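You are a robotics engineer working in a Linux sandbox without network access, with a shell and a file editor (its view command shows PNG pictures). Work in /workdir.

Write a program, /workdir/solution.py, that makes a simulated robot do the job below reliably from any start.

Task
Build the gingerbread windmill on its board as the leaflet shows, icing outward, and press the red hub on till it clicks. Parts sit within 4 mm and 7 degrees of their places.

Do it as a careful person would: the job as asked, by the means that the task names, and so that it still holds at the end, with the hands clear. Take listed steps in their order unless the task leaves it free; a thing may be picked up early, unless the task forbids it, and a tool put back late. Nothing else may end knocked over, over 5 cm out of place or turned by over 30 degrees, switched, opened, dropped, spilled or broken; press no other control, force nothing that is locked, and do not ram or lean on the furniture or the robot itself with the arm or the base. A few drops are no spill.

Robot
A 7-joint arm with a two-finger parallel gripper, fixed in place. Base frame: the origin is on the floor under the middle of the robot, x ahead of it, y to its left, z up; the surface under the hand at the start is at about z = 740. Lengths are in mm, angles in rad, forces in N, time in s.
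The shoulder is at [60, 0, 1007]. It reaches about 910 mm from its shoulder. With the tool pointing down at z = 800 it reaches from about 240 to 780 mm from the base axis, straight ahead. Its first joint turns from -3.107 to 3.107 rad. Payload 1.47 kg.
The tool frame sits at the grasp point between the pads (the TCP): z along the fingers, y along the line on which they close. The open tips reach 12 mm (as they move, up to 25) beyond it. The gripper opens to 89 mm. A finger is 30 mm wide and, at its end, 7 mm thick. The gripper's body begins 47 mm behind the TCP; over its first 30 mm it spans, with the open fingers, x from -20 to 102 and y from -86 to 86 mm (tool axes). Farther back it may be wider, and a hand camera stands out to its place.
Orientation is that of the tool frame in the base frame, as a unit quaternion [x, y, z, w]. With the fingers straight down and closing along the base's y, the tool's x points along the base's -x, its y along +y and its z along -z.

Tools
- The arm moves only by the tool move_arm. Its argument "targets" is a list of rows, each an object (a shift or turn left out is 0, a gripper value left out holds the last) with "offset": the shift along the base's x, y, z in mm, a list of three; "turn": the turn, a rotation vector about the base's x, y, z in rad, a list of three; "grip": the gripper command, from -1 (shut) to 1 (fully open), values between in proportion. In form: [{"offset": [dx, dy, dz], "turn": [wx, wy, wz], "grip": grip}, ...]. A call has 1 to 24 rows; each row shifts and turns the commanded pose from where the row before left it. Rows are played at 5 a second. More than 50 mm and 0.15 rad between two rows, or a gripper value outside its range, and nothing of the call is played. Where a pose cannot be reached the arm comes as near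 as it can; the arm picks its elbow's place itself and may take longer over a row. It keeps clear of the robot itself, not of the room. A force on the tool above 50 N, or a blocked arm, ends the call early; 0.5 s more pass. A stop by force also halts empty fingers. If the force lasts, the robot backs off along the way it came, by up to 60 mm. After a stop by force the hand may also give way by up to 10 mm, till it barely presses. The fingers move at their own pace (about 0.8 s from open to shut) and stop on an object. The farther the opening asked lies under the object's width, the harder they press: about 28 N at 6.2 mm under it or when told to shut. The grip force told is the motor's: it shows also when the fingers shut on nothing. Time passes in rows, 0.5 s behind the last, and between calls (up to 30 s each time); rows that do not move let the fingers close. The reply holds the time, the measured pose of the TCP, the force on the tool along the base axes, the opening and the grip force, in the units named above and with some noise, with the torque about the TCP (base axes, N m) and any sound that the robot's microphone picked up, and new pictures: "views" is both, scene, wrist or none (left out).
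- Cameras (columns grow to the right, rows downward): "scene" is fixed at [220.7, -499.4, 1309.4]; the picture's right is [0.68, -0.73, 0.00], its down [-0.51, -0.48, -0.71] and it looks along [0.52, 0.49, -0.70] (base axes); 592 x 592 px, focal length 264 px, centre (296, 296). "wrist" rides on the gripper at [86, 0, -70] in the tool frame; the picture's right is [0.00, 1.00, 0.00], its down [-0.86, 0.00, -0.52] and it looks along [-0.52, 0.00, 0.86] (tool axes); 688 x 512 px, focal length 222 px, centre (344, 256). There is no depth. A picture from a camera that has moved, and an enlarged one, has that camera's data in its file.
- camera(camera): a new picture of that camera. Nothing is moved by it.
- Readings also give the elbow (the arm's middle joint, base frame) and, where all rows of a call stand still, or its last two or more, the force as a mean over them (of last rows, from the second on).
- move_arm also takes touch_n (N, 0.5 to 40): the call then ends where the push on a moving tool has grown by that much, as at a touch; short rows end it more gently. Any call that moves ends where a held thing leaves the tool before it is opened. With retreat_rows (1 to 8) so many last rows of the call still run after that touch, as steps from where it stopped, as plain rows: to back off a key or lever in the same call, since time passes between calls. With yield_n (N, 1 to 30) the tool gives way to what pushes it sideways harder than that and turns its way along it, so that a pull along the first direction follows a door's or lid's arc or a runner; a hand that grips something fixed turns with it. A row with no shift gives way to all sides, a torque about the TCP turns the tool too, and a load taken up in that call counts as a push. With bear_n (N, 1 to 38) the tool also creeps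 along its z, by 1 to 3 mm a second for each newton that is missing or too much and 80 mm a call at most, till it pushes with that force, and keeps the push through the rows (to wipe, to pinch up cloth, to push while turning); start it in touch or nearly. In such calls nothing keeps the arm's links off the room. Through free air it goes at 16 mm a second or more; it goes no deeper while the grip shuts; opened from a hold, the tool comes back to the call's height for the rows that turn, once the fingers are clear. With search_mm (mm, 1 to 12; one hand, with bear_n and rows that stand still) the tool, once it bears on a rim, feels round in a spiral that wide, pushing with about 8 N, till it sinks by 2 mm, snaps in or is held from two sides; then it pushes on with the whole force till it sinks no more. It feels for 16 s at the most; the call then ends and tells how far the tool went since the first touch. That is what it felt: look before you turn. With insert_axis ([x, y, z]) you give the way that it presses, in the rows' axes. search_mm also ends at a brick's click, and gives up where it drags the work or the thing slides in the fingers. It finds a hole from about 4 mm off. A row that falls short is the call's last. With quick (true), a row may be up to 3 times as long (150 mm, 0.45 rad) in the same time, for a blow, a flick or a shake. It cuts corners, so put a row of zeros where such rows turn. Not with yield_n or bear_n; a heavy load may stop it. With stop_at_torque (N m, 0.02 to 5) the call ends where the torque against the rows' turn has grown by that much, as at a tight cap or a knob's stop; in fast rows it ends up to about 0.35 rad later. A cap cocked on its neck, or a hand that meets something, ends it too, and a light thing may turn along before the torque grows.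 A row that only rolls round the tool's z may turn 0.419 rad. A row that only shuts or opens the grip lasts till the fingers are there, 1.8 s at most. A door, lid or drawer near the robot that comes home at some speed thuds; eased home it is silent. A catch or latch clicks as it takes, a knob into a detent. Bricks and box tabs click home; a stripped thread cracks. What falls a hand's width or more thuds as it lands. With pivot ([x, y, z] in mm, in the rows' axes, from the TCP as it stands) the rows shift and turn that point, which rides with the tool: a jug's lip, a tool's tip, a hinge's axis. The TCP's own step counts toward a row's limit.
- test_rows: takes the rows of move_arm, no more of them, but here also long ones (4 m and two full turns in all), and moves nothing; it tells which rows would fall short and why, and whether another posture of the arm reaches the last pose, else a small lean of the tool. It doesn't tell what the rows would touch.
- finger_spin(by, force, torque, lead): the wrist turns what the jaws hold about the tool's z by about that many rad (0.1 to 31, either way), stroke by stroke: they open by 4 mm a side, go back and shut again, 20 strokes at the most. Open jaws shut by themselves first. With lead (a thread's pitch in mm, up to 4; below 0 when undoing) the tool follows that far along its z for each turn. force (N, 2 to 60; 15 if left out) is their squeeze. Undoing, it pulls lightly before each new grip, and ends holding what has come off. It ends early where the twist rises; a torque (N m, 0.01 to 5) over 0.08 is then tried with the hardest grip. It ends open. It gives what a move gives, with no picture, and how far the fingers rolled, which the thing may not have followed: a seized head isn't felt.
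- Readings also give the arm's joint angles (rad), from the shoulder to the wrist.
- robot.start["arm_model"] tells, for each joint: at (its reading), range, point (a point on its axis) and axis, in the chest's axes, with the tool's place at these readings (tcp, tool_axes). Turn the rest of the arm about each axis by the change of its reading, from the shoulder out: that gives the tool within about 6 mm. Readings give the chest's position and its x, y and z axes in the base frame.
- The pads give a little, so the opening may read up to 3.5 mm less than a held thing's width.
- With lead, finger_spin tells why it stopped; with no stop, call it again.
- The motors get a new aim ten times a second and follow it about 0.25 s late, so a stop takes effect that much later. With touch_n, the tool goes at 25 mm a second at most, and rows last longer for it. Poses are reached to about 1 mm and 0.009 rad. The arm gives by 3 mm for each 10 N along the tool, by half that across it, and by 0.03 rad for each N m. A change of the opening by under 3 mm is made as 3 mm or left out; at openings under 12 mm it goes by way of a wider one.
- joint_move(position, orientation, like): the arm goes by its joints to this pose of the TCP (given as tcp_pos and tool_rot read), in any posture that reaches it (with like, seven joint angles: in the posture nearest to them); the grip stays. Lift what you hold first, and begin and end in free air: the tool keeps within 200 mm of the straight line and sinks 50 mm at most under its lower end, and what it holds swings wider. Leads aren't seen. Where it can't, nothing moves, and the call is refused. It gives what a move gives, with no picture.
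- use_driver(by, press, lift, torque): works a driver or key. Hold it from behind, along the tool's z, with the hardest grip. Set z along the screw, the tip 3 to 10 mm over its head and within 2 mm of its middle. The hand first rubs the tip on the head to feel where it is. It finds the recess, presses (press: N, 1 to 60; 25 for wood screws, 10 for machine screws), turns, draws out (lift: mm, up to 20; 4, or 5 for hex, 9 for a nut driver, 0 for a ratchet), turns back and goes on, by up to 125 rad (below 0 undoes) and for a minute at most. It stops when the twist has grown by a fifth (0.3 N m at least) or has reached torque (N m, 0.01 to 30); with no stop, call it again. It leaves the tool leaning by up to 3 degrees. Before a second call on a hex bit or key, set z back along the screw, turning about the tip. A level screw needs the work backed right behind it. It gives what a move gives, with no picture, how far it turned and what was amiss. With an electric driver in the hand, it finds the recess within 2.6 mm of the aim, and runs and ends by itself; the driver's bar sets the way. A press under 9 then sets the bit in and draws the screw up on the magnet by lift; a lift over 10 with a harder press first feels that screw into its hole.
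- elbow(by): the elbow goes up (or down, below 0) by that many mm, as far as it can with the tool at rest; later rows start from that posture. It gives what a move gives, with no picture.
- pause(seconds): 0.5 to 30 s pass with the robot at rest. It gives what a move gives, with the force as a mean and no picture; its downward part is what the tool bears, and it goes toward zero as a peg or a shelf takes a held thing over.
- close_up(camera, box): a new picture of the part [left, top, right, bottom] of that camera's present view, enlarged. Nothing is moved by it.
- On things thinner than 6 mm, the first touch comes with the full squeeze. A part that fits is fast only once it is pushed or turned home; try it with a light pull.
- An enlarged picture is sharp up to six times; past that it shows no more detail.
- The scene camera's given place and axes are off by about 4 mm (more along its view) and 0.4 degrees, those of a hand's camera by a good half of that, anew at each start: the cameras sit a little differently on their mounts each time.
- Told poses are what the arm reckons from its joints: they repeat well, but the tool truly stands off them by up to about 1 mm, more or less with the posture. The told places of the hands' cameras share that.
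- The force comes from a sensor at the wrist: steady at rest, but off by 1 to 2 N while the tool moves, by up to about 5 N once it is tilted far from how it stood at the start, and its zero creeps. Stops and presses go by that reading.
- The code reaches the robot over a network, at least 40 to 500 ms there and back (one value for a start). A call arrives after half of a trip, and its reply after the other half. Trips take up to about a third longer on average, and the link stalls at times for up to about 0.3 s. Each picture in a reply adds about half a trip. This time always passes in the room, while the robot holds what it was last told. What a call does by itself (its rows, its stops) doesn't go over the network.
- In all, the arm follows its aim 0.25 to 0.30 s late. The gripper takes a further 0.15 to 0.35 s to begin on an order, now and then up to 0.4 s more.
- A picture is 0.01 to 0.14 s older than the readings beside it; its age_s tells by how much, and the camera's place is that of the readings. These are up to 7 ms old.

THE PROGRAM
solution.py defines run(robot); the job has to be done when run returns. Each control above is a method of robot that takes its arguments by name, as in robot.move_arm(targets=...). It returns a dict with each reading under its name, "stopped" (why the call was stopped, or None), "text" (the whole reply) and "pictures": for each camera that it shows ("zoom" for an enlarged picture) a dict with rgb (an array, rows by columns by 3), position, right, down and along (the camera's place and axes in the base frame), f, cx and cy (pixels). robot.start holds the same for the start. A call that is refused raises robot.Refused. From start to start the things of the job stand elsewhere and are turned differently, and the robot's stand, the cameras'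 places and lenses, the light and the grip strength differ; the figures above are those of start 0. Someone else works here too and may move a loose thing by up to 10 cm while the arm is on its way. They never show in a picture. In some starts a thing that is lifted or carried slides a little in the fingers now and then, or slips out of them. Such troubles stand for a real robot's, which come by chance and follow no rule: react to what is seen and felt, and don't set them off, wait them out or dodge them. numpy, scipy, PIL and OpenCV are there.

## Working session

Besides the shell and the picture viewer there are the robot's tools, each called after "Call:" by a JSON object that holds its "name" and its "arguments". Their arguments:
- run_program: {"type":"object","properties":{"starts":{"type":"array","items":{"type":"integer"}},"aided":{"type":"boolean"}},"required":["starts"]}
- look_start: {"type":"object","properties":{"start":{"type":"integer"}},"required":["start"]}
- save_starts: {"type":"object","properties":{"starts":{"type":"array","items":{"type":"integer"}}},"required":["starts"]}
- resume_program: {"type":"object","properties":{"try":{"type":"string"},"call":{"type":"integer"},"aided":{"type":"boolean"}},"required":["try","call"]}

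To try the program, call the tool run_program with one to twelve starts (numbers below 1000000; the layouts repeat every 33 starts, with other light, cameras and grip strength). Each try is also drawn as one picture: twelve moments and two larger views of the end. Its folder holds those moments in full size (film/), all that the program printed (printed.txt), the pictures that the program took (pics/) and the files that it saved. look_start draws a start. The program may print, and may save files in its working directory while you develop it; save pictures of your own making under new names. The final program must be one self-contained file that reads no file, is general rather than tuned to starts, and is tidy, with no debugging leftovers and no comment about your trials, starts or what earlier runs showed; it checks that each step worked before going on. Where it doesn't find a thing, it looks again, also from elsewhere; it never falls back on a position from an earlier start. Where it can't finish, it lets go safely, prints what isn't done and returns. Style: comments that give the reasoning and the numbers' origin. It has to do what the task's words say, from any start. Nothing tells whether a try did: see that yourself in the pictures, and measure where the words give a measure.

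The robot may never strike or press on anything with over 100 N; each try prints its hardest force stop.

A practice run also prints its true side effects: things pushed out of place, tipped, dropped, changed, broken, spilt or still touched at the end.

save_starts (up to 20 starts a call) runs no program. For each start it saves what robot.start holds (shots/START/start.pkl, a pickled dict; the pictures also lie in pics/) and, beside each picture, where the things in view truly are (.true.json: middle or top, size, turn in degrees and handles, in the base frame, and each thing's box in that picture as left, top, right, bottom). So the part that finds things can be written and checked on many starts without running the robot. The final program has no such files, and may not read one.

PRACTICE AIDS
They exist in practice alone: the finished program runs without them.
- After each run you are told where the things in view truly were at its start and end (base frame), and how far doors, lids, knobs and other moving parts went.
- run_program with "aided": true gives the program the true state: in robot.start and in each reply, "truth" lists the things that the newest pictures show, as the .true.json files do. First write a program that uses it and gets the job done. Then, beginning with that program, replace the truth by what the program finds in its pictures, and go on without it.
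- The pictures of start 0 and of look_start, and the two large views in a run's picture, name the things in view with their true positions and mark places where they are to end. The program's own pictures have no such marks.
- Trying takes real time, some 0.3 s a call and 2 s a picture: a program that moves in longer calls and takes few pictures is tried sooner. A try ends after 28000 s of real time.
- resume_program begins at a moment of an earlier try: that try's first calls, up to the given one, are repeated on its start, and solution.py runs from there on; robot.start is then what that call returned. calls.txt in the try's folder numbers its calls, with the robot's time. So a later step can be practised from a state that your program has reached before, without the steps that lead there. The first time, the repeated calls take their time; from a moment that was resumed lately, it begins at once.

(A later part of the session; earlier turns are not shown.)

```bash
cd /workdir && cat src/j_survey.py && cat devh.py
```

```text
# -------------------------------------------------------- surveying the table

BOARD_TOP, TRAY_TOP = TABLE + 14, TABLE + 8
# Bearings (degrees) and distance from the shoulder of the spots from which the whole table is looked over.
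SWEEPS = ((-35, 25, 85), 400), ((115, 55, -5, -65), 480), ((-50, 10, 70), 300)
PLAIN = 0.7         # a wrong pose explains no more than some 0.6 of a part's contour


class Survey:
    """Finds the board, the trays with their parts, the leaflet and the sacks, and finds things again."""

    def __init__(self, rig):
        self.rig = rig
        self.board, self.trays, self.parts = Body("board", SOLIDS["board"], np.eye(4)), [], []
        self.astray = set()     # the parts that no rack or seat holds in a known pose

    def begin(self):
        rig, views = self.rig, []
        rig.jaws(89)
        rig.glide((shifted(rig.tool, EZ * max(1, TABLE + 370 - rig.tool[2, 3])), 45))
        for sweep in SWEEPS:
            views += self.sweep(*sweep)
            rig.things, self.trays = [self.board], []
            if self.find_board(views, rig.arm.shoulder, 900) and self.find_trays(views) and self.find_leaflet(views):
                break
        if not self.trays:
            raise Trouble("the board and the two trays were not found")
        for spot in self.likely_spots("sack", views, 2):
            self.add(Body("sack", SOLIDS["sack"], pose((*spot[:2], TABLE))))
        self.calibrate(views)

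    def add(self, part):
        self.parts.append(part)
        self.rig.things.append(part)
        return part

    def riders(self, base):
        """A tray or the board, and all that stands on it."""
        return [thing for thing in self.rig.things if thing.rides_on(base)]

    # Looking

    def sweep(self, bearings, radius):
        """Look down from 500 mm, which is above all that stands on the table."""
        rig, views = self.rig, []
        for bearing in bearings:
            spot = rig.arm.shoulder * (1, 1, 0) + level(bearing * DEG) * radius + EZ * TABLE
            if rig.visit([rig.aimed(spot, 0, -slope, 500) for slope in (6, 12, 18, 24)]):
                views.append(rig.picture())
        return views

    def look_round(self, spot, size, sides=((0, 22), (0, 0), (0, -22))):
        """Pictures of all within `size` of a spot, from some sides (slope and bank) and by the scene camera."""
        rig, views = self.rig, []
        area = spot + size * np.array(list(itertools.product((-1, 1), (-1, 1), (-0.2, 0.7))))
        for slope, bank in sides:
            if rig.visit([rig.aimed(spot, 0, slope + lean, distance, bank)
                          for distance in size + np.array([130, 230, 330]) for lean in (0, -15, 15, -30, 30, 42)], 50):
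                if not rig.held and rig.opening < 80:       # open fingers hide less
                    rig.jaws(89)
                views.append(rig.picture(area))
        return views + [rig.picture(area, rig.scene)]

    def balance(self, views):
        """The board's icing tells the colour of the light; the tints are given for icing at a grey of 185."""
        icing = np.vstack([view.rgb[view.render([self.board] + view.robot)[2] == STUFFS.index("icing")] for view in views])
        if len(icing) > 500:
            cast = np.float32(np.median(icing, 0) / 185)
            views[0].mount.white = views[0].mount.white * cast
            for view in views:
                view.rgb /= cast

    # The large things

    def find_board(self, views, centre, reach):
        rig, board, riders = self.rig, self.board, self.riders(self.board)
        chart = Chart(views, lambda view: [t for t in rig.hiding(view) if t not in riders], centre, reach, 6)
        built = [("bread", apply(t.place, t.solid.cloud[::12]), 0.2) for t in riders if t.name in ("wall", "gable")]
        for _, board.place in chart.search(board_marks() + built, BOARD_TOP, 120, 2):
            if not self.trays:
                self.balance(views)
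            if rig.fit(views, riders, {board: spread((5, 5, 1), (0, 0, 2))}).support[board] > 0.4:
                return True
        return False

    def board_stays(self, view):
        """Whether a picture shows the board where it was, if it shows enough of it."""
        before = self.board.place
        fit = self.rig.fit([view], self.riders(self.board), {self.board: spread((3, 3, 1), (0, 0, 1))})
        (shift, turn), self.board.place = gap(before, self.board.place), before
        return fit.length[self.board] < 300 or (fit.support[self.board] > 0.4 and shift < 5 and turn < 2 * DEG)

    def follow_board(self):
        """Find the board again, with all that stands on it; someone may have moved it by up to 100 mm."""
        before = self.board.place
        if not self.find_board(self.look_round(before[:3, 3], 270), before[:3, 3], 330):
            self.board.place = before
            raise Trouble("the board was not found again")

    def find_trays(self, views):
        """The two trays look much alike, so they are told apart as a pair."""
        rig = self.rig
        chart = Chart(views, rig.hiding, self.board.at()[:3, 3], 750, 8)
        found = [chart.search(tray_marks(packing), TRAY_TOP, 72, 2, 250) for packing in PACKING]
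        pair = max((p for p in itertools.product(*found) if gap(p[0][1], p[1][1])[0] > 250),
                   key=lambda p: p[0][0] + p[1][0])
        if min(score for score, _ in pair) < 0.9:
            return False
        self.trays, self.parts = [Body("tray", solid, place) for solid, (_, place) in zip(TRAYS, pair)], []
        rig.things += self.trays
        for tray, packing in zip(self.trays, PACKING):
            for kind in packing:
                self.add(Body(kind, SOLIDS[kind], rack_pose(packing, kind), tray))
        self.fit_trays(views, spread((6, 6, 1), (0, 0, 2.5)))
        return True

    def fit_trays(self, views, doubt):
        for tray in self.trays:
            self.rig.fit(views, self.riders(tray), {tray: doubt})

    def find_leaflet(self, views):
        """The leaflet stands near the board, facing the robot and in its way. From above only its foot shows."""
        rig, found = self.rig, []
        views = views + [rig.picture(camera=rig.scene)]
        self.balance(views[-1:])
        chart = Chart(views, rig.hiding, self.board.at()[:3, 3], 750, 8)
        for score, place in chart.search(leaflet_marks(), TRAY_TOP, 72, 4, 150):
            if gap(place, self.board.at())[0] < 450 and place[:3, 1] @ rig.inward(place) < 0:
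                leaflet = Body("leaflet", LEAFLET, place)
                for doubt in (1, 0.4):
                    fit = rig.fit(views, [leaflet], {leaflet: doubt * spread((15, 15, 1), (0, 0, 5))})
                if fit.support[leaflet] > 0.4:
                    found.append((score + fit.support[leaflet], leaflet))
        if found:
            rig.things.append(max(found, key=lambda f: f[0])[1])
        return bool(found)

    def calibrate(self, overview):
        """The cameras' true places: the bare board must lie still when the wrist camera sees it from all sides,
        and the scene camera must see the board and the trays where that one does."""
        rig, board = self.rig, self.board
        for _ in range(3):
            views, sides, middle = [], [], board.at()[:3, 3]
            for turn, slope, bank in ((0, 15, 0), (0, -15, 35), (90, -31, 0), (180, -31, 0), (-90, -31, 0), (0, -15, -35)):
                if rig.visit([rig.aimed(middle, turn + aside, slope + lean, distance, bank)
                              for distance in (220, 280) for aside, lean in ((0, 0), (30, 0), (-30, 0), (0, 15), (0, -15))]):
                    if len(views) in (1, 3):
                        sides += [rig.picture(apply(t.at(), t.solid.corners), rig.scene) for t in [board] + self.trays]
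                    views.append(rig.picture())
            before = board.place
            rig.fit(views, [board], {board: spread((4, 4, 1.5), (0.1, 0.1, 1)), rig.wrist: spread(2.5, 0.25)}, passes=4)
            if len(views) > 3 and all(self.board_stays(view) for view in views):
                self.balance(sides)
                self.fit_trays(overview, spread((3, 3, 0.5), (0, 0, 1)))
                known = [board] + [thing for tray in self.trays for thing in self.riders(tray)]
                if rig.fit(sides, known, {rig.scene: spread((4, 4, 6), 0.4)}).support[board] > 0.4:
                    learn_wood(overview + views, rig.things)
                    learn_wood(sides, rig.things)
                    return
            rig.wrist.place, board.place = MOUNT, before
            self.follow_board()
        raise Trouble("the board was not seen well enough to set up the cameras")

    # Loose parts

    def base_under(self, point):
        """The tray or the board that lies under a point; None for the bare table."""
        return next((base for base in self.trays + [self.board]
                     if np.all(np.abs(apply(inv(base.at()), point)[:2]) < base.solid.high[:2] + 3)), None)

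    def likely_spots(self, kind, views, count, but=None):
        """Where on the whole table a part of this kind may be."""
        hull = Hull(views, lambda view: [t for t in self.rig.hiding(view) if t is not but], kind,
                    self.board.at()[:3, 3], 750, 54, 6)
        spots = []
        while len(spots) < count and (places := hull.search(1, 0)):
            spots.append(apply(places[0], hull.solid.middle))
            hull.forget(places[0])
        return spots

    def turn_hole(self, hub, views):
        """The hub's outline is the same from either end, but its hole is a third darker than the face round it.

        Turns the hub's model the way that the pictures show, and tells whether that was needed.
        """
        ring = np.array([level(angle * DEG)[[0, 2, 1]] for angle in range(0, 360, 30)])
        other_end, votes = pose(-16 * EY, EZ * np.pi), 0
        for view, (end, sign) in itertools.product(views, ((np.eye(4), 1), (other_end, -1))):
            at = hub.at(view.tool) @ end
            facing = unit(view.camera()[:3, 3] - at[:3, 3]) @ at[:3, 1]
            pixels, depth = view.project(apply(at, np.array([2.5 * ring, 8 * ring])))
            near = view.render([thing for thing in self.rig.hiding(view) if thing is not hub])[0]
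            if facing > 0.3 and np.mean(view.inside(pixels, depth) & (view.sample(near, pixels) * depth < 1)) > 0.75:
                hole, face = np.median(view.sample(view.rgb, pixels).sum(-1), 1)
                votes += sign * facing * np.clip(0.85 - hole / face, -0.15, 0.15)
        if votes < -0.03:
            hub.place = hub.place @ other_end
        return votes < -0.03

    def best_pose(self, part, views, spot, guesses):
        """Give a part the pose round a spot that explains most of its contour. Tells how much; 0 if there is none."""
        rig, found, before = self.rig, [], part.place
        for reach in (120, 240):
            hull = Hull(views, lambda view: [t for t in rig.hiding(view) if t is not part], part.name, spot, reach, 200, 4)
            batches = [look_alikes(part.name, place) for place in hull.search(4, 25 if part.name in AXES else 9)]
            for batch in batches[:1] + [guesses] * (reach < 240) + batches[1:]:
                for part.place in batch:
                    if rig.fit(views, [part], {part: spread(4, 8)}).support[part] > 0.3:
                        fit = rig.fit(views, [part], {part: spread(2, 4)})
                        # On the house a biscuit has no colour of its own to show, so a plain guess needs none.
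                        backed_up = hull.backs(part.place) > 0.1 or (batch is guesses and fit.support[part] > PLAIN)
                        if fit.shows(part) and fit.length[part] > 60 and backed_up:
                            found.append((fit.merit(part), fit.support[part], part.place))
                if any(support > PLAIN for _, support, _ in found):
                    break
            if found:
                break
        _, support, part.place = max(found, key=lambda f: f[0], default=(0, 0, before))
        return support

    def make_out(self, part, spot, guesses=()):
        """Look for a part round a spot; where it does not show plainly, again from nearer and from other sides."""
        views = self.look_round(np.r_[spot[:2], TRAY_TOP], 150)
        support = self.best_pose(part, views, spot, guesses)
        if 0 < support <= PLAIN:
            spot = apply(part.place, part.solid.middle)
            views += self.look_round(spot, 40 + np.ptp(part.solid.corners, axis=0).max() / 2, ((10, 38), (-35, 0), (10, -38)))
            support = self.best_pose(part, views, spot, [part.place])
        if support and part.name == "hub":
            self.turn_hole(part, views)
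        return support > 0

    def locate(self, part, spot, guesses=()):
        """Find a loose part: near a spot first, then all over the table."""
        part.place, part.parent = part.at(), None
        views, sweeps, spots = [], list(SWEEPS), [spot]
        while not any(self.make_out(part, spot, guesses) for spot in spots):
            if not sweeps:
                raise Trouble(f"a {part.name} was not found")
            views += self.sweep(*sweeps.pop(0))
            spots, guesses = self.likely_spots(part.name, views, 2, part), ()
        part.place = righted(part.name, part.place, self.rig.inward(part.place))
        self.astray.add(part)
        part.parent = self.base_under(apply(part.place, part.solid.middle))
        if part.parent:
            part.place = inv(part.parent.at()) @ part.place

# ======== development harness (not part of the final program)
import pickle, time, base64, traceback, re, zlib
from PIL import Image
np.set_printoptions(precision=2, suppress=True, linewidth=200)
DEV = dict(n=0, fits=0, t=0, save=True)

class Spy:
    def __init__(s, robot): s.r = robot; s.start = robot.start; s.Refused = robot.Refused
    def __getattr__(s, name):
        f = getattr(s.r, name)
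        def call(**k):
            r = f(**k); DEV['n'] += 1; DEV['t'] = r.get('t', DEV['t']); DEV['last'] = r
            txt = [l for l in r['text'].split('\n') if not re.match(r'(t|tcp_pos|tool_rot|ft_force|torque|opening|finger_force|joint angles|elbow|chest \w+):', l)]
            extra = set(r) - {'t', 'tcp_pos', 'tool_rot', 'ft_force', 'torque', 'opening', 'finger_force', 'joint angles', 'elbow', 'chest position', 'chest axes', 'stopped', 'text', 'pictures', 'mean force', 'truth', 'taken', "joints allow a turn about the tool's z of"}
            extra = {k for k in extra if 'times' not in k and 'stopped in' not in k}
            if extra: print('   #%d %s keys' % (DEV['n'], name), {k: r[k] for k in extra})
            if DEV.get('text'): print('   #%d %s t %.1f' % (DEV['n'], name, DEV['t']), [l for l in txt if not re.match('mean force|joints allow', l)])
            if 'ft_force' in r and name not in ('close_up', 'camera'):
                F = np.array(r['ft_force'])
                odd = [l for l in txt if re.search('sound|click|thud|crack|short|stop|left|slid', l, re.I)]
                if r['stopped'] or odd or np.linalg.norm(F) > 3 or DEV.get('all'):
                    print('   #%d %s F' % (DEV['n'], name), F, 'open %.1f' % r['opening'], ' | '.join(odd or [str(r['stopped'])]).replace('the force on the tool changed by as much as was asked', 'TOUCH@').split('@')[0][:150])
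            return r
        return call

def overlay(fit, vi):
    v = fit.views[vi]; im = np.clip(v.rgb, 0, 255).astype(np.uint8).copy()
    for p in fit.probes:
        if p.view is v and hasattr(p, 'trust'):
            for px, t, c in zip(p.pixels, p.trust, p.contour):
                cv2.circle(im, tuple(np.round(px * 8).astype(int)), 6, ((0, 255, 0) if c else (0, 255, 255)) if t > .15 else (255, 0, 255), -1, cv2.LINE_AA, 3)
    return im

_fit = Rig.fit
def fit_(self, views, seen, free, **o):
    was = {b: b.place for b in free}; t = time.process_time()
    DEV['fits'] += 1
    again = len(seen) == 1 and len(views) > 2 and DEV.get('lastviews') is views; DEV['lastviews'] = views
    save = DEV['save'] and not again
    if save: keep_fit('fit%03d.pkl' % DEV['fits'], self, views, seen, free)
    f = _fit(self, views, seen, free, **o)
    d = lambda b: ' '.join('%.1f' % x for x in twist(inv(was[b]) @ b.place) * [1, 1, 1, 57.3, 57.3, 57.3])
    main = set(free) | {seen[0]}
    big = lambda b: np.abs(twist(inv(was[b]) @ b.place) * [1, 1, 1, 57.3, 57.3, 57.3]).max() > .9
    if not again or f.support[seen[0]] > .45: print('  fit%d #%d' % (DEV['fits'], DEV['n']), '; '.join('%s[%s]' % (b.name, d(b)) for b in free if big(b) or b.name == 'hold' or b is seen[0]), '| sup', ' '.join('%s %.2f/%d c%.2f' % (b.name, f.support[b], f.length[b], f.cover[b]) for b in seen[:2]), '%.1fs' % (time.process_time() - t))
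    if save and views: Image.fromarray(np.hstack([np.pad(overlay(f, k), ((0, 592 - views[k].size[1]), (0, 0), (0, 0))) for k in range(len(views))[-3:]])).save('fit%03d.jpg' % DEV['fits'], quality=88)
    return f
Rig.fit = fit_

def solid_key(s):
    for k, v in list(SOLIDS.items()) + [('tray0', TRAYS[0]), ('tray1', TRAYS[1]), ('leaflet', LEAFLET)]:
        if v is s: return k

def keep_fit(name, rig, views, seen, free):
    B = list(dict.fromkeys(rig.things + list(seen) + list(free) + [rig.hold, rig.wrist, rig.scene]))
    ix = lambda b: b if b is None or b is HAND else B.index(b)
    pickle.dump(dict(bodies=[(b.name, solid_key(b.solid), b.place, ix(b.parent)) for b in B], things=[ix(b) for b in rig.things], seen=[ix(b) for b in seen], free={ix(b): s for b, s in free.items()},
                     views=[(cv2.imencode('.jpg', np.clip(v.rgb * .7, 0, 255).astype(np.uint8), [1, 97, cv2.IMWRITE_JPEG_SAMPLING_FACTOR, cv2.IMWRITE_JPEG_SAMPLING_FACTOR_444])[1], v.f, v.centre, ix(v.mount), v.tool, [(b.solid.faces, b.parent) for b in v.robot]) for v in views]), open(name, 'wb'))

def dump(job):
    rig = job.rig; ix = lambda b: None if b is None else rig.things.index(b)
    sv = job.survey
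    return dict(n=DEV['n'], start={k: v for k, v in DEV['start'].items() if k in ('arm_model', 'chest position', 'chest axes')},
                wood={c.name: np.float16(c.not_wood) for c in (rig.wrist, rig.scene)}, cams={c.name: (c.f, c.size, c.place, c.white) for c in (rig.wrist, rig.scene)},
                things=[(b.name, solid_key(b.solid), b.place, ix(b.parent)) for b in rig.things], board=ix(sv.board),
                trays=[ix(b) for b in sv.trays], parts=[ix(b) for b in sv.parts], built={k: ix(b) for k, b in job.built.items()}, sounds=rig.sounds)

def restore(robot, S):
    st = dict(robot.start); st.update(S['start']); st['pictures'] = {n: dict(f=c[0], cx=c[1][0] / 2, cy=c[1][1] / 2, rgb=np.zeros((c[1][1], c[1][0], 3), np.uint8), position=EX, right=EX, along=EZ) for n, c in S['cams'].items()}
    robot.start = DEV['start'] = st; job = Job(robot); rig = job.rig; sv = job.survey; DEV['n'] = S['n']
    so = dict(SOLIDS, tray0=TRAYS[0], tray1=TRAYS[1], leaflet=LEAFLET)
    T = rig.things = [Body(n, so[k], p) for n, k, p, _ in S['things']]
    for b, (_, _, _, par) in zip(T, S['things']): b.parent = None if par is None else T[par]
    for c in (rig.wrist, rig.scene): c.place, c.white = S['cams'][c.name][2:]
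    for c in (rig.wrist, rig.scene): c.not_wood = np.float32(S.get('wood', {}).get(c.name, c.not_wood))
    sv.board = T[S['board']]
    sv.trays, sv.parts, job.built = [T[i] for i in S['trays']], [T[i] for i in S['parts']], {k: T[i] for k, i in S['built'].items()}
    rig.sounds = S.get('sounds', ['snap'] if 'left roof' in job.built else [])
    return job

def wrap(cls, name, say):
    f = getattr(cls, name)
    def g(self, *a, **k):
        msg = say(self, *a, **k)
        if msg: print(msg)
        return f(self, *a, **k)
    setattr(cls, name, g)

def at_choose(job, seats):
    if job.rig.held is None:
        job.rig.read(job.rig.robot.pause(seconds=0.5)); job.rig.settled = True
        pickle.dump(dump(job), open('state_%d.pkl' % DEV['n'], 'wb'))
    return '== %s at call %d t %.0f' % (seats[0].name if len(seats) == 1 else seats[0].kind, DEV['n'], DEV['t'])
wrap(Job, 'choose', at_choose)
tl = lambda T: np.degrees(np.arccos(np.clip(-T[2, 2], -1, 1)))
wrap(Job, 'take', lambda j, part, g, s, *a: ' take %s w%.0f g %.2f at %s depth %.0f cost %.2f tilt %.0f q %s' % (part.name, g.width, g.cost, g.pose[:3, 3], g.depth, s.cost, tl(s.berth.pose @ g.pose), s.q))
wrap(Job, 'put', lambda j, seat, g, s, *a: ' put %s cost %.2f tilt %.0f q %s' % (seat.name, s.cost, tl(s.berth.pose @ g.pose), s.q))

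wrap(Job, 'present', lambda j, seat: ' PRESENT')
_adv = Job.advance
def adv(j, *a):
    left = _adv(j, *a); print('   left %.1f open %.1f' % (left, j.rig.opening)); return left
Job.advance = adv
_co = Job.close_on
def co_(j, g, least):
    r = _co(j, g, least)
    if g.shut: print('   gentle %.1f open %.1f grip %.1f %s' % (g.shut, j.rig.opening, j.rig.grip, r))
    return r
Job.close_on = co_
wrap(Job, 'slide_board', lambda j, seat: ' SLIDE BOARD for %s #%d' % (seat.name, DEV['n']))
_loc = Survey.locate
def loc_(s, p, *a):
    _loc(s, p, *a); T = p.at(); print('   found at', apply(T, p.solid.middle).round(), 'y', T[:3, 1], 'z', T[:3, 2], p.parent and p.parent.name)
Survey.locate = loc_
def inject(job, when):
    "dev only: let go part way through a swing"
    rig = job.rig; sw = Rig.swing; seen = collections.Counter(); rnd = np.random.default_rng(int(rig.tool[0, 3] * 100) + len(STATE))
    def swing(s, goal, q, depth=0):
        p = s.held
        if p and depth == 0 and gap(s.tool, goal)[0] > 120 and not seen[p]:
            seen[p] += 1
            if when(p, rnd):
                mid = s.q + (q - s.q) * rnd.uniform(.1, .9); sw(s, s.arm.forward(mid[None])[0][0], mid)
                print(' INJECT drop', p.name, apply(p.at(s.tool), p.solid.middle).round()); w = s.opening
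                s.robot.move_arm(targets=[dict(grip=(w + 22) / 44.5 - 1)] + [{}] * 4); s.jaws(0)
        sw(s, goal, q, depth)
    Rig.swing = swing
def report(job):
    out = []
    for n, p in job.built.items():
        d = inv(SEATS[n].pose) @ p.place
        out.append('%s %s %.0f' % (n, (SEATS[n].pose[:3, :3] @ (apply(d, p.solid.middle) - p.solid.middle)).round(1), gap(d, np.eye(4))[1] / DEG))
    print('BUILT', '; '.join(out).replace('  ', ' '))
_run = globals().get('run')
_Job = Job
wrap(Survey, 'locate', lambda s, p, spot, *a: ' LOCATE %s near %s #%d' % (p.name, spot.round(), DEV['n']))
wrap(Survey, 'follow_board', lambda s: ' FOLLOW BOARD #%d' % DEV['n'])
wrap(Job, 'inspect', lambda j: at_choose(j, [SEATS['stick']._replace(name='inspect')]))
def run(robot):
    global Job
    robot = Spy(robot); DEV['start'] = robot.start
    job = restore(robot, pickle.loads(zlib.decompress(base64.b64decode(STATE)))) if STATE else _Job(robot)
    DEV['job'] = job
    if STATE: job.survey.begin = lambda: None
    def whole():
        global Job
        Job = lambda r: job
        _run(robot)
    try:
        script(job, whole)
    except Exception:
        try: job.rig.picture(); job.rig.picture(apply(job.board.at(), job.board.solid.corners * 2), job.rig.scene); job.rig.picture(None, job.rig.scene)
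        except Exception: pass
        print('\n'.join(l for l in traceback.format_exc().split('\n') if '~~' not in l and '^^' not in l)[-900:])
    report(job)
    print('END call', DEV['n'], 't', DEV['t'])
    for l in SUMMARY[-12:]: _print(l)
    _print(' ' * max(0, 2600 - sum(len(l) for l in SUMMARY[-12:])))
SUMMARY = []; _print = print
def print(*a):
    s = ' '.join(str(x) for x in a); _print(s)
    if re.match('Trying|Giving|Not done|The |END|Traceback', s): SUMMARY.append(s[:100] if s[:5] != 'Trace' else s[-500:])
```

```bash
cd /workdir && cat src/g_rig.py src/b_solid.py
```

```text
# ---------------------------------------------------------- moving and seeing

TABLE = 740         # height of the table's top, as given


class Trouble(Exception):
    """A step has not worked out; the message says how."""


class Dropped(Trouble):
    """The part has left the fingers."""


class Slid(Trouble):
    """The part does not sit in the fingers as it was taken."""


class NoWay(Trouble):
    """A move cannot be made; nothing has been touched."""


class Moved(Trouble):
    """The board is not where it was."""


class OutOfReach(Trouble):
    """The hand cannot get at a seat where the board stands."""


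def spread(shift, turn):
    """Six spreads, from those of the shift (mm) and of the turn (degrees)."""
    return np.r_[np.broadcast_to(shift, 3), np.broadcast_to(turn, 3) * DEG]


class Rig:
    """The robot, with what it knows of the things round it."""

    def __init__(self, robot):
        self.robot, self.arm = robot, Arm(robot.start)
        self.wrist, self.scene = (Camera(name, robot.start["pictures"][name]) for name in ("wrist", "scene"))
        self.things = []        # all that stands on the table or is held
        self.held, self.held_opening, self.sounds = None, None, []
        self.failed = []        # poses of the tool that have come to nothing
        self.hold = Body("hold", None, np.eye(4), HAND)     # sits between the pads and carries the held part
        self.read(robot.start)

    def read(self, reply):
        self.tool = pose(reply["tcp_pos"], Rotation.from_quat(reply["tool_rot"]).as_rotvec())
        self.q, self.opening, self.grip = np.array(reply["joint angles"]), reply["opening"], reply["finger_force"]
        self.stopped = reply["stopped"]
        self.settled = False
        self.sounds += [reply["heard"]] if reply.get("heard") else []
        if self.held and (self.opening < self.held_opening - 2.5 or "left the tool" in (self.stopped or "")):
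            raise Dropped(f"the {self.let_go().name} slipped out of the fingers")

    def let_go(self):
        part, self.held = self.held, None
        part.place, part.parent = part.at(self.tool), None
        return part

    def inward(self, place):
        """The level way from a pose toward the robot."""
        return unit((self.arm.shoulder - place[:3, 3]) * (1, 1, 0))

    def failures(self, tool):
        """How often something went wrong with the tool in much this pose."""
        return sum(shift < 25 and turn < 20 * DEG for shift, turn in (gap(tool, T) for T in self.failed))

    # Keeping clear

    def cloud(self, but=(), near=None, within=400):
        """Surface points of the things that stand about."""
        clouds = [np.zeros((0, 3))]
        for thing in self.things:
            if thing not in but and thing is not self.held:
                clouds.append(apply(thing.at(), thing.solid.cloud))
        points = np.vstack(clouds)
        return points if near is None else points[np.linalg.norm(points - near, axis=1) < within]

    def hand_room(self, tool, opening, cloud, load=None, enough=25):
        """The room (counted up to `enough`) round the hand and its load, to a cloud and to the table."""
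        places, halves = hand_boxes(round(opening))
        if load is not None:
            solid, place = load
            places = np.r_[places, [place @ pose(solid.middle)]]
            halves = np.r_[halves, [(solid.high - solid.low) / 2]]
        extent = np.einsum("kij,kj->ki", np.abs(places[:, :3, :3]), halves) + enough
        points = apply(inv(tool), cloud)
        points = points[np.all((points > (places[:, :3, 3] - extent).min(0))
                               & (points < (places[:, :3, 3] + extent).max(0)), 1)]
        placed = tool @ places
        lowest = np.min(placed[:, 2, 3] - np.sum(np.abs(placed[:, 2, :3]) * halves, 1))
        # Only the fingers are known to a millimetre; all else has to keep 4 mm more.
        return min(enough, lowest - TABLE, box_distance(places[:4], halves[:4], points),
                   box_distance(places[4:], halves[4:], points) - 4)

    def arm_room(self, q, cloud):
        """The same for the links from the elbow to the hand, which are some 60 mm in radius."""
        chain = self.arm.chain(q)[:, 1:]
        line = np.linspace(chain[:, :-1], chain[:, 1:], 8).reshape(-1, 3)
        cloud = cloud[cloud[:, 2] > line[:, 2].min() - 100]
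        nearest = cKDTree(cloud).query(line)[0].min() if len(cloud) else np.inf
        return min(nearest, line[:, 2].min() - TABLE) - 60

    def load(self):
        return self.held and (self.held.solid, self.held.at(np.eye(4)))

    def free(self, tools, margin):
        cloud = self.cloud()
        return all(self.hand_room(T, self.opening, cloud, self.load(), margin + 1) >= margin for T in tools)

    # Moving

    def glide(self, *legs, **options):
        """Go along straight legs (goal, mm a row). Tells whether nothing stopped the tool."""
        rows, at = [], self.tool
        for goal, pace in legs:
            shift, turn = goal[:3, 3] - at[:3, 3], turn_of(goal @ inv(at))
            count = int(np.ceil(max(np.linalg.norm(shift) / pace, np.linalg.norm(turn) / min(0.12, pace / 150), 1e-3)))
            rows += [dict(offset=(shift / count).tolist(), turn=(turn / count).tolist())] * count
            at = goal
        for first in range(0, len(rows), 24):
            self.read(self.robot.move_arm(targets=rows[first:first + 24], **options))
            if self.stopped:
                return False
        return True

    def jaws(self, opening):
        """The opening follows the command in proportion, from 0 to 89 mm."""
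        self.read(self.robot.move_arm(targets=[dict(grip=float(np.clip(opening / 44.5 - 1, -1, 1)))]))

    def squeeze(self):
        """The grip force, as a mean of three readings; a single one is some 0.3 N off."""
        forces = [self.grip]
        for _ in range(2):
            self.read(self.robot.pause(seconds=0.5))
            forces.append(self.grip)
        return np.mean(forces)

    def perches(self, tool, q, cloud):
        """A chain of poses (with postures) that leads up and away from the things, by free straight steps."""
        def room(T):
            return self.hand_room(T, self.opening, cloud, self.load(), 40)

        chain = [(tool, q)]
        while len(chain) < 8:
            tool, q = chain[-1]
            inward, margin = self.inward(tool), min(room(tool) - 1, 8)
            ways = unit([EZ, EZ + inward, EZ - inward, EZ + np.cross(EZ, inward), EZ - np.cross(EZ, inward),
                         inward + EZ / 4, EZ + 0.4 * inward, EZ - 0.4 * inward, -tool[:3, 2]])
            goals = np.array([shifted(tool, way * 45) for way in ways])
            postures, reached = self.arm.follow(goals, np.tile(q, (len(goals), 1)))
            reached &= np.abs(postures - q).max(1) < 0.7
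            worth = np.array([room(T) for T in goals]) + 25 * ways[:, 2] - 10 * self.arm.strain(postures)
            for k in np.argsort(-worth):
                if reached[k] and all(room(between(tool, goals[k], share)) >= margin for share in (0.2, 0.45, 0.7, 1)):
                    chain.append((goals[k], postures[k]))
                    break
            else:
                break
        return chain

    def swing_is_free(self, a, b, cloud):
        """Joints that turn evenly from a to b must keep 25 mm all round; the model is good to 6 mm."""
        q = np.linspace(a, b, 2 + int(np.abs(b - a).max() / 0.05))
        tools = self.arm.forward(q)[0]
        return all(self.hand_room(T, self.opening, cloud, self.load(), 30) > 25
                   for T in tools[np.argsort(tools[:, 2, 3])]) and self.arm_room(q, cloud) > 25

    def travel(self, goal, q, look=None):
        """Go to a pose and posture: out of the near things in lines, over by the joints, in again in lines.

        `look` is called on the way in, two steps before the goal.
        """
        cloud = self.cloud()[::3]
        starts, ends = self.perches(self.tool, self.q, cloud), self.perches(goal, q, cloud)
        first = min(2, len(ends) - 1) if look else 0
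        pairs = sorted(itertools.product(range(len(starts)), range(first, len(ends))), key=sum)
        for detour, (i, j) in itertools.product((False, True), pairs):
            a, b = starts[i][1], ends[j][1]
            stops = [a, self.arm.drawn_in(a), self.arm.drawn_in(b), b] if detour else [a, b]
            if all(self.swing_is_free(*leg, cloud) for leg in zip(stops, stops[1:])):
                break
        else:
            raise NoWay("there is no free way for the arm")
        self.follow(starts[1:i + 1])
        for stop in stops[1:-1]:
            self.swing(self.arm.forward(stop[None])[0][0], stop)
        self.swing(*ends[j])
        self.follow(ends[first:j][::-1])
        if look:
            look()
        self.follow(ends[:first][::-1])

    def follow(self, perches):
        if not self.glide(*[(tool, 25) for tool, _ in perches]):
            raise Trouble(f"the arm was stopped on its way ({self.stopped})")

    def swing(self, goal, q, depth=0):
        """A move by the joints. One that is refused or strays far from the straight line is made in halves,
        and in the end by straight rows."""
        tools = self.arm.forward(np.linspace(self.q, q, 9))[0][:, :3, 3]
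        stray = np.linalg.norm(tools - np.linspace(tools[0], tools[-1], 9), axis=1).max()
        try:
            if stray > 160 or tools[:, 2].min() < min(tools[0, 2], tools[-1, 2]) - 35:
                raise self.robot.Refused("too wide a swing")
            self.read(self.robot.joint_move(position=goal[:3, 3].tolist(), like=q.tolist(),
                                            orientation=Rotation.from_matrix(goal[:3, :3]).as_quat().tolist()))
        except self.robot.Refused as refusal:
            if depth < 3:
                half = (self.q + q) / 2
                self.swing(self.arm.forward(half[None])[0][0], half, depth + 1)
                self.swing(goal, q, depth + 1)
            elif stray > 10 or not self.glide((goal, 25)) or gap(self.tool, goal)[0] > 5:
                raise NoWay(f"the arm cannot make a move ({refusal})") from None
        if self.stopped:
            raise Trouble(f"the arm was stopped on its way ({self.stopped})")

    def visit(self, tools, margin=30):
        """Go to the best of some free poses; earlier ones are preferred. Tells whether there was one."""
        tools = np.reshape(tools, (-1, 4, 4))
        q, strain = self.arm.postures(tools)
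        cost = strain + 0.03 * np.arange(len(q)) + 0.05 * np.abs(q - self.q).max(1)
        free = (k for k in np.argsort(cost)[:np.isfinite(cost).sum()]
                if self.free([tools[k]], margin) and self.arm_room(q[[k]], self.cloud()) > 30)
        for k in itertools.islice(free, 3):
            with contextlib.suppress(NoWay):
                self.travel(tools[k], q[k])
                return True
        return False

    # Seeing

    def aimed(self, point, turn, slope, distance, bank=0):
        """The tool's pose that has the camera look at a point.

        The line of sight runs `turn` degrees off the way from the shoulder and `slope` degrees off straight
        down (at -31 the fingers hang plumb); then it is banked sideways.
        """
        ahead = level(heading(point - self.arm.shoulder) + turn * DEG)
        sight = ahead * np.sin(slope * DEG) - EZ * np.cos(slope * DEG)
        return pose(point, ahead * bank * DEG) @ frame(-sight * distance, np.cross(ahead, EZ), sight) @ inv(MOUNT)

    def picture(self, points=None, camera=None):
        """A picture, enlarged (six times at most) to as much as holds the given points."""
        if not self.settled:        # the arm creeps on for a moment after a move
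            self.read(self.robot.pause(seconds=0.5))
        self.settled, camera = True, camera or self.wrist
        size = camera.size
        if points is not None:
            p = apply(inv(camera.at(self.tool)), points)
            pixels = np.clip(p[:, :2] / np.maximum(p[:, 2:], 10) * camera.f + size / 2, 0, size)
            half = size * np.clip(np.max((np.ptp(pixels, axis=0) + 20) / size), 1 / 6, 1) / 2
            middle = np.clip((pixels.min(0) + pixels.max(0)) / 2, half, size - half)
        if points is None or half[0] > 0.45 * size[0]:
            picture = self.robot.camera(camera=camera.name)["pictures"][camera.name]
        else:
            box = np.r_[middle - half, middle + half].tolist()
            picture = self.robot.close_up(camera=camera.name, box=box)["pictures"]["zoom"]
        return self.view(picture, camera, self.tool, self.q)

    def view(self, picture, camera, tool, q):
        robot = [Body("hand", hand_solid(round(self.opening), camera is self.scene), np.eye(4), HAND)]
        if camera is self.scene:
            robot.append(Body("arm", self.arm.solid(q), np.eye(4)))
        return View(picture, camera, tool, robot)

    def shown(self, tool, q):
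        """The area of the held part, in pixels, that the scene camera would see with the arm in this posture."""
        view = self.view(self.robot.start["pictures"]["scene"], self.scene, tool, q)
        return np.sum(view.render([self.held] + [t for t in self.hiding(view) if t is not self.held])[1] == 0)

    def hiding(self, view):
        return self.things + view.robot

    def fit(self, views, seen, free, **options):
        return Fit(views, seen, free, self.hiding, **options)

# -------------------------------------------------------------------- solids

UPRIGHT = frame((0, 0, 0), EX, -EY)     # draws in x and z, with depth toward -y
FLAT = np.eye(4)                        # draws in x and y, with depth upward


class Solid:
    """Faces (to tell what hides what) and edges (to be found in pictures)."""

    def __init__(self):
        self.faces = []     # (loops, normal, stuff)
        self.edges = []     # (from, to, normal, other normal, stuff, sharp, decor)

    def prism(self, loops, place, low, high, stuff, decor=False):
        """An outline with holes, drawn out along z of `place`. Of decor only the contour counts."""
        up = place[:3, 2]
        bottoms, tops = [], []
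        for k, loop in enumerate(loops):
            loop = np.array(loop, float)
            after = np.roll(loop, -1, 0)
            if (np.sum(loop[:, 0] * after[:, 1] - loop[:, 1] * after[:, 0]) > 0) != (k == 0):
                loop = loop[::-1]
            a, b = (apply(place, np.c_[loop, np.full(len(loop), z)]) for z in (low, high))
            bottoms.append(a)
            tops.append(b)
            out = unit(np.cross(np.roll(a, -1, 0) - a, up))
            for i in range(len(loop)):
                j = (i + 1) % len(loop)
                sharp = not decor and out[i] @ out[j] < 0.95
                self.edges += [(a[i], a[j], out[i], -up, stuff, not decor, decor),
                               (b[i], b[j], out[i], up, stuff, not decor, decor),
                               (a[j], b[j], out[i], out[j], stuff, sharp, decor)]
                if not decor:
                    self.faces.append(([np.array([a[i], a[j], b[j], b[i]])], out[i], stuff))
        if "piping" not in stuff:
            self.faces += [(bottoms, -up, stuff), (tops, up, stuff)]
        return self

    def box(self, x, y, z, stuff, place=FLAT):
        return self.prism([[(x[0], y[0]), (x[1], y[0]), (x[1], y[1]), (x[0], y[1])]], place, *z, stuff)

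    def lathe(self, profile, place, stuff, sides=28):
        """A turned body; the profile lists (radius, z) with the stuff to its left."""
        angles = np.arange(sides + 1) * 2 * np.pi / sides
        ring = np.c_[np.cos(angles), np.sin(angles), 0 * angles]
        mid = unit(ring[1:] + ring[:-1])
        points = [apply(place, ring * r + EZ * z) for r, z in profile]
        normals = [unit(mid * (z1 - z0) - EZ * (r1 - r0)) @ place[:3, :3].T
                   for (r0, z0), (r1, z1) in zip(profile, profile[1:])]
        for k, n in enumerate(normals):
            a, b = points[k], points[k + 1]
            if profile[k][1] == profile[k + 1][1]:
                self.faces.append(([a, b], n[0], stuff))
            for i in range(sides):
                if profile[k][1] != profile[k + 1][1]:
                    self.faces.append(([np.array([a[i], a[i + 1], b[i + 1], b[i]])], n[i], stuff))
                    self.edges.append((a[i], b[i], n[i], n[i - 1], stuff, False, False))
                if profile[k][0] > 0:
                    before = normals[k - 1][i]
                    self.edges.append((a[i], a[i + 1], n[i], before, stuff, n[i] @ before < 0.5, False))
        return self

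    def done(self):
        a, b, n, m, stuff, sharp, decor = zip(*self.edges)
        self.a, self.b, self.n, self.m = (np.array(v) for v in (a, b, n, m))
        self.stuff = np.array([STUFFS.index(s) for s in stuff])
        self.sharp, self.decor = np.array(sharp), np.array(decor)
        self.normals = np.array([normal for _, normal, _ in self.faces])
        self.anchors = np.array([loops[0][0] for loops, _, _ in self.faces])
        self.low, self.high = self.a.min(0), self.a.max(0)
        self.middle = (self.low + self.high) / 2
        self.corners = np.array(list(itertools.product(*zip(self.low, self.high))))
        return self

    def thinned(self, scale):
        """A copy of a biscuit that is squeezed along its y."""
        copy, by = Solid(), np.array([1, scale, 1])
        copy.faces = [([loop * by for loop in loops], normal, stuff) for loops, normal, stuff in self.faces]
        copy.edges = [(a * by, b * by, *rest) for a, b, *rest in self.edges]
        return copy.done()

    def cloud(self):
        """Points all over the surface: 2 mm apart on edges, 6 mm (or a 30th of the size) on faces."""
        count = np.ceil(np.linalg.norm(self.b - self.a, axis=1) / 2).astype(int)
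        points = [np.linspace(a, b, n + 1) for a, b, n in zip(self.a[self.sharp], self.b[self.sharp], count[self.sharp])]
        for loops, normal, _ in self.faces:
            T = frame(loops[0][0], np.cross(normal, (0.1, 0.2, 1)), normal)
            flat = [apply(inv(T), loop)[:, :2].astype(np.float32) for loop in loops]
            step = max(6, np.ptp(flat[0], axis=0).max() / 30)
            grid = itertools.product(*(np.arange(a, b, step) for a, b in zip(flat[0].min(0), flat[0].max(0))))
            inside = [(x, y, 0) for x, y in grid if sum(cv2.pointPolygonTest(f, (x, y), False) > 0 for f in flat) == 1]
            points += [loops[0], apply(T, np.reshape(inside, (-1, 3)))]
        points = np.vstack(points)
        return points[np.unique(np.round(points / 1.5), axis=0, return_index=True)[1]]
```

```bash
cd /workdir && cat src/e_kit.py && sed -n 1,144p src/f_arm.py | grep -v '^\s*$' | head -75
```

```text
# ------------------------------------------------------------------- the kit
# Sizes were measured on the kit's parts, to about 0.2 mm. A biscuit has its x along its
# width and its z upward from its foot, and its iced face looks toward -y.

HALF = 3.5          # half a biscuit's thickness
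SLOT = 4.25         # half a slot's width; its mouth is 2 mm wider a side over the last 4 mm
RIDGE = 118.4       # height of the gables' axle holes
COLLAR, STUB, PIN = 20.75, 29.6, 40.8       # where these end, from the collar's rear face


def mirrored(half):
    return list(half) + [(-x, z) for x, z in reversed(half) if x]


def square(half, z=0):
    return mirrored([(half, z - half), (half, z + half)])


def biscuit(*loops):
    return Solid().prism(loops, UPRIGHT, -HALF, HALF, "bread")


def coat(solid, loop, stuff, height=0.3, sides=(1, -1)):
    for side in sides:
        solid.prism([loop], UPRIGHT, *sorted((side * HALF, side * (HALF + height))), stuff, decor=True)


def pipe(solid, points, sides=(1,), stuff="white piping", width=1.5, overrun=0.7):
    """Piped icing along a line of points, 0.9 mm high."""
    points = np.array(points, float)
        along = unit(b - a)
        a, b, across = a - along * overrun, b + along * overrun, along[::-1] * (-1, 1) * width / 2
        coat(solid, [a - across, b - across, b + across, a + across], stuff, 0.9, sides)


def window(solid, z):
    for k in (-11, 0, 11):
        pipe(solid, [(k, z - 11), (k, z + 11)])
        pipe(solid, [(-11, z + k), (11, z + k)])


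def slot(x, mouth, root):
    """Outline of a slot, from its mouth at the greater x to its mouth at the lesser x."""
    throat = mouth + 4 * np.sign(root - mouth)
    side = [(SLOT + 2, mouth), (SLOT, throat), (SLOT, root)]
    return [(x + dx, z) for dx, z in mirrored(side)]


def make_wall():
    solid = biscuit(mirrored([(55, 0), (55, 100)] + slot(36, 100, 49)))
    window(solid, 35)
    window(solid, 72)
    for z, side in itertools.product(range(16, 90, 12), (1, -1)):
        pipe(solid, [(44 * side, z), (52 * side, z)])
    return solid


def make_gable():
    side = [(55, 0), (55, 86), (66.4, 99.5), (61.7, 104.2), (56.2, 98.2), (4.5, 150)]
    solid = biscuit(mirrored(slot(34, 0, 50.5)[::-1] + side), square(6, RIDGE))
    window(solid, 76)
    pipe(solid, [(14, 4)] + [level(a)[:2] * 14 + (0, 34) for a in np.linspace(0, np.pi, 9)] + [(-14, 4)])
    for x in (5, -5):
        pipe(solid, [(x, 4), (x, 43)])
    return solid


def make_roof():
    solid = biscuit(mirrored([(50, 0), (50, 74)]))
    for x, side in itertools.product(range(-60, 61, 20), (1, -1)):
        pipe(solid, [(side * (x + z), 37 + z) for z in (max(-31, -44 - x), min(31, 44 - x))], overrun=0)
    return solid


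def make_tree(forked):
    side = [(30, 0), (30, 10), (22, 30), (27, 30), (16, 52), (20, 52)]
    half = side + [(11, 72)] + slot(0, 72, 37.4)[:3] if forked else slot(0, 0, 38.5)[2::-1] + side + [(0, 92)]
    outline = np.array(mirrored(half), float)
    solid = biscuit(outline)
    inward = unit(np.roll(outline, -1, 0) - outline)[:, ::-1] * (-1, 1)
    before = np.roll(inward, 1, 0)
    coat(solid, outline + 1.4 * (inward + before) / (1 + np.sum(inward * before, 1))[:, None], "green")
    for (z, x, low), sign in itertools.product(((20, 25, 12), (28, 20, 20), (42, 21, 34), (63, 15, 55)), (1, -1)):
        pipe(solid, [(8 * sign, z), (x * sign, low)], (1, -1), width=1.3, overrun=0)
    return solid


def make_fence():
    solid = biscuit(mirrored([(33, 0), (33, 36), (27, 43), (21, 36), (21, 26), (15, 26), (15, 36), (9, 43),
                              (3, 36), (3, 26)]))
    for line in [[(x, 11), (x, 36)] for x in (-27, -9, 9, 27)] + [[(-30, 20.3), (30, 20.3)]]:
        pipe(solid, line, (1, -1), overrun=0)
    return solid


def make_sail():
    """The sail cross has its origin in its hole, and stands as an X."""
    turns = [pose(turn=EZ * a)[:2, :2].T for a in np.pi / 4 + np.arange(4) * np.pi / 2]
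    arm = np.array(mirrored([(7, 11.4), (7, 24), (14, 28), (14, 90)]))
    solid = biscuit(np.vstack([arm @ turn for turn in turns]), square(6))
    for turn in turns:
        coat(solid, np.array(mirrored([(12, 31), (12, 88)])) @ turn, "icing")
        for line in [[(0, 16), (0, 87)]] + [[(-11, r), (11, r)] for r in (40, 53, 66, 79)]:
            pipe(solid, np.array(line) @ turn, (1, -1), "red piping", width=1.3, overrun=0)
    return solid


def make_axle():
    """The axle has its origin on the collar's rear face; its tail runs along +y."""
    solid, root = Solid(), np.sqrt(2)
    for profile in ([(0, -86), (2.8, -86), (5, -82.3), (5, 0)], [(5, COLLAR), (5, STUB - 2), (3.9, STUB), (0, STUB)]):
        solid.lathe([(r * root, z) for r, z in profile], UPRIGHT @ pose(turn=EZ * np.pi / 4), "black", 4)
    solid.lathe([(0, 0), (12, 0), (12, COLLAR), (0, COLLAR)], UPRIGHT, "yellow")
    return solid.lathe([(3.9, STUB), (3.9, PIN - 1), (2.9, PIN), (0, PIN)], UPRIGHT, "black", 16)


def make_hub():
    """The hub has its origin in the mouth of its hole, which opens toward +y."""
    return Solid().lathe([(0, 10), (4.6, 10), (4.6, 0), (12, 0), (12, 14.8), (10.8, 16), (0, 16)], UPRIGHT, "red")


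def make_stick():
    solid = Solid()
    ends = [-50] + [18 * k + side for k in range(-2, 3) for side in (-4, 4)] + [50]
    for k, (a, b) in enumerate(zip(ends, ends[1:])):
        solid.lathe([(0, a), (8, a), (8, b), (0, b)], UPRIGHT, "red" if k % 2 else "icing", 20)
    return solid


def make_sack():
    profile = [(0, 0), (12.7, 0), (14.1, 3.2), (14.1, 20), (10.9, 27), (7.4, 30.3), (6.9, 33), (9.6, 38), (0, 38)]
    return Solid().lathe(profile, FLAT, "sack", 20).lathe([(0, 30.3), (7.6, 30.3), (7.6, 33.2), (0, 33.2)], FLAT, "red", 20)


def make_board():
    """The board has its origin in the middle of its top; the sacks' rings lie toward -y, its front."""
    solid = Solid().box((-150, 150), (-110, 110), (-13, -3.2), "black").box((-146, 146), (-106, 106), (-3.2, 0), "icing")

    def rails(x, y, angle, half_length, apart):
        for way in (angle, angle + np.pi):
            section = [(apart, 0), (apart + 4, 0), (apart + 4, 7), (apart + 1.75, 7), (apart, 4.4)]
            solid.prism([section], frame((x, y, 0), level(way + np.pi / 2), level(way)), -half_length, half_length, "rail")

    for side in (1, -1):
        for x, y, angle, pieces, half_length, stops in ((34, 30, np.pi / 2, [0], 24, 55.8),
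                                                       (108, 45, 0, [-17, 17], 9, 30.8), (103, -75, 0, [0], 28, 33.8)):
            rails(side * x, y, angle + np.pi / 2, 6, stops)
            for along in pieces:
                rails(side * x + along, y, angle, half_length, 4.15)
        solid.lathe([(15.4, 0), (18.6, 0), (18.6, 4.75), (15.4, 4.75), (15.4, 0)], pose((side * 30, -82, 0)), "rail")
    return solid


SOLIDS = {name: solid.done() for name, solid in dict(
    wall=make_wall(), gable=make_gable(), roof=make_roof(), fork=make_tree(True), point=make_tree(False),
    fence=make_fence(), sail=make_sail(), axle=make_axle(), hub=make_hub(), stick=make_stick(), sack=make_sack(),
    board=make_board()).items()}

AXES = dict(hub=1, stick=1, sack=2)     # the round parts, and which of their own axes they are round about

# How the kit is packed: what each of its two trays holds, and where from the middle of the tray's top.
PACKING = (
    dict(gable=(-87.5, 127), sail=(78, 127), wall=(-74.5, 42), roof=(75.5, 42), fork=(-99.5, -43), point=(0.5, -43),
         fence=(100.5, -43)),
    dict(gable=(79.5, 127), wall=(-75.5, 127), roof=(79.5, 42), fork=(-70.5, 42), point=(99.5, -43), fence=(89.5, -123),
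         hub=(17.5, -114.5), stick=(-42, -72), axle=(-112, -95.5)))
# Height and pitch of a part's origin in its rack; the axle's heavy collar tips it.
RESTING = dict(sail=(73.5, 0), hub=(16.3, 0), stick=(12.2, 0), axle=(15, 8.8 * DEG))
# Biscuits stand in grooves (half length, height), round parts lie in two cradles (their y, half gap, height).
GROOVES = dict(wall=(52, 17), gable=(52, 17), roof=(47, 17), sail=(70, 17), fork=(27, 12), point=(27, 12), fence=(30, 12))
CRADLES = dict(hub=((-12.9, -2.9), 12.5, 16), stick=((-35, 35), 8.4, 12), axle=((15, 60), 5.5, 17))


def make_tray(packing):
    solid = Solid().box((-145, 145), (-156, 156), (-8, 0), "wood")
    for kind, (x, y) in packing.items():
        if kind in GROOVES:
            half, height = GROOVES[kind]
            for rail in ((-9, -SLOT), (SLOT, 9)):
                solid.box((-half, half), rail, (0, height), "wood", pose((x, y, 0)))
        else:
            places, inner, height = CRADLES[kind]
            for along in places:
                outline = mirrored([(inner + 2.8, 0), (inner + 2.8, height), (inner, height), (inner, 4)])
                solid.prism([outline], pose((x, y + along, 0)) @ UPRIGHT, -3, 3, "wood")
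    return solid.done()


TRAYS = [make_tray(packing) for packing in PACKING]
# The leaflet has its origin under the middle of its lower edge, and leans back toward +y.
LEAFLET = Solid().box((-207, 207), (0, 2), (0, 293), "paper", pose(turn=-28.5 * DEG * EX)).done()
# ------------------------------------------------------------- hand and arm
def reach_of_tips(opening):
    """How far the tips stand beyond the TCP: the fingers swing outward and back as they open."""
    return float(np.interp(opening, (20, 45, 70, 89), (25, 23.5, 18, 12)))
@functools.lru_cache(maxsize=None)
def hand_boxes(opening):
    """The hand as boxes (pose in the tool frame, half sizes): four for the tips, six links, then the body."""
    def box(x, y, z):
        low, high = np.sort([x, y, z], 1).T
        return pose((low + high) / 2), (high - low) / 2
    def link(a, b, half_width):
        a, b = np.r_[0, a], np.r_[0, b]
        return frame((a + b) / 2, EX, b - a), np.array([half_width, 7, np.linalg.norm(b - a) / 2 + 5])
    inner, tip = opening / 2, reach_of_tips(opening)
    boxes = [box((-15, 15), (side * inner, side * (inner + 7)), (tip - 38, tip)) for side in (1, -1)]
    boxes += [box((-8, 8), (side * inner, side * (inner + 13.5)), (tip - 40, tip - 8)) for side in (1, -1)]
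    for side in (1, -1):
        knuckle = (side * (inner + 11), tip - 45)
        boxes += [link(knuckle, (side * (inner + 40), tip - 68), 8), link(knuckle, (side * 14, -58), 14),
                  link((side * (inner + 40), tip - 68), (side * 40, -78), 8)]
    boxes += [box((-21, 27), (-51, 51), (-85, -47)), box((-25, 30), (-50, 50), (-120, -85)),
              box((-39, 39), (-26, 26), (-215, -100)), box((-28, 28), (-42, 42), (-215, -100)),
              box((-58, -20), (-16, 16), (-120, -78)), box((30, 80), (-10, 10), (-130, -90)),
              box((68, 108), (-24, 24), (-105, -61))]
    return np.array([T for T, _ in boxes]), np.array([half for _, half in boxes])
@functools.lru_cache(maxsize=None)
def hand_solid(opening, whole):
    """The hand as it hides things; its own camera sees no more than the fingers and the body's front."""
    solid = Solid()
    for T, half in list(zip(*hand_boxes(opening)))[:None if whole else 11]:
        solid.box(*np.c_[-half, half], "hand", T)
    return solid.done()
def box_distance(places, halves, points):
    """The least distance from any of the points to any of the boxes; below 0 inside."""
    if len(points) == 0:
        return np.inf
    beyond = np.abs((points - places[:, None, :3, 3]) @ places[:, :3, :3]) - halves[:, None]
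    return float(np.min(np.linalg.norm(np.maximum(beyond, 0), axis=-1) + np.minimum(beyond.max(-1), 0)))
def clearance(solid, place, points):
    """The same for the box round a solid."""
    return box_distance((place @ pose(solid.middle))[None], (solid.high - solid.low)[None] / 2, points)
class Arm:
    """The arm's kinematics, for many postures at once."""
    MARGIN = 0.12       # rad that are kept from the joints' limits
    STRETCH = 0.50      # the least bend of the elbow joint; the arm is fully stretched at about 0.39
    LEAN_BACK = -0.60   # the upper arm leans back no farther: no camera shows what stands behind the robot
    def __init__(self, start):
        model, chest = start["arm_model"], frame(start["chest position"], *np.array(start["chest axes"])[[0, 2]])
        self.at = np.array(model["at"])
        self.low, self.high = (np.array(model["range"]) + (self.MARGIN, -self.MARGIN)).T
        self.low[[1, 3]] = self.LEAN_BACK, self.STRETCH
        self.points, self.axes = apply(chest, model["point"]), unit(model["axis"]) @ chest[:3, :3].T
        self.tool = chest @ frame(model["tcp"], *np.array(model["tool_axes"])[[0, 2]])
        self.cross = np.cross(np.eye(3), self.axes[:, None])
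        self.shoulder = self.points[0]
    def forward(self, q):
        """The tool's pose, and a point and the direction of each joint's axis."""
        angle = (q - self.at)[..., None, None]
        turns = np.eye(3) + np.sin(angle) * self.cross + (1 - np.cos(angle)) * (self.cross @ self.cross)
        T = np.tile(np.eye(4), (len(q), 1, 1))
        points, axes = np.empty((2, len(q), 7, 3))
        for k, point in enumerate(self.points):
            R = T[:, :3, :3]
            points[:, k], axes[:, k] = R @ point + T[:, :3, 3], R @ self.axes[k]
            T[:, :3, :3] = R @ turns[:, k]
            T[:, :3, 3] = points[:, k] - T[:, :3, :3] @ point
        return T @ self.tool, points, axes
    def chain(self, q):
        """The line through the links: shoulder, elbow, wrist, and across to the tool's axis."""
        T, joints, _ = self.forward(q)
        return np.concatenate([joints[:, [1, 3, 5]], T[:, None, :3, 3] - 245 * T[:, None, :3, 2]], 1)
    def solid(self, q):
        solid, line = Solid(), self.chain(q[None])[0]
        for a, b in zip(line, line[1:]):
            length = np.linalg.norm(b - a)
```

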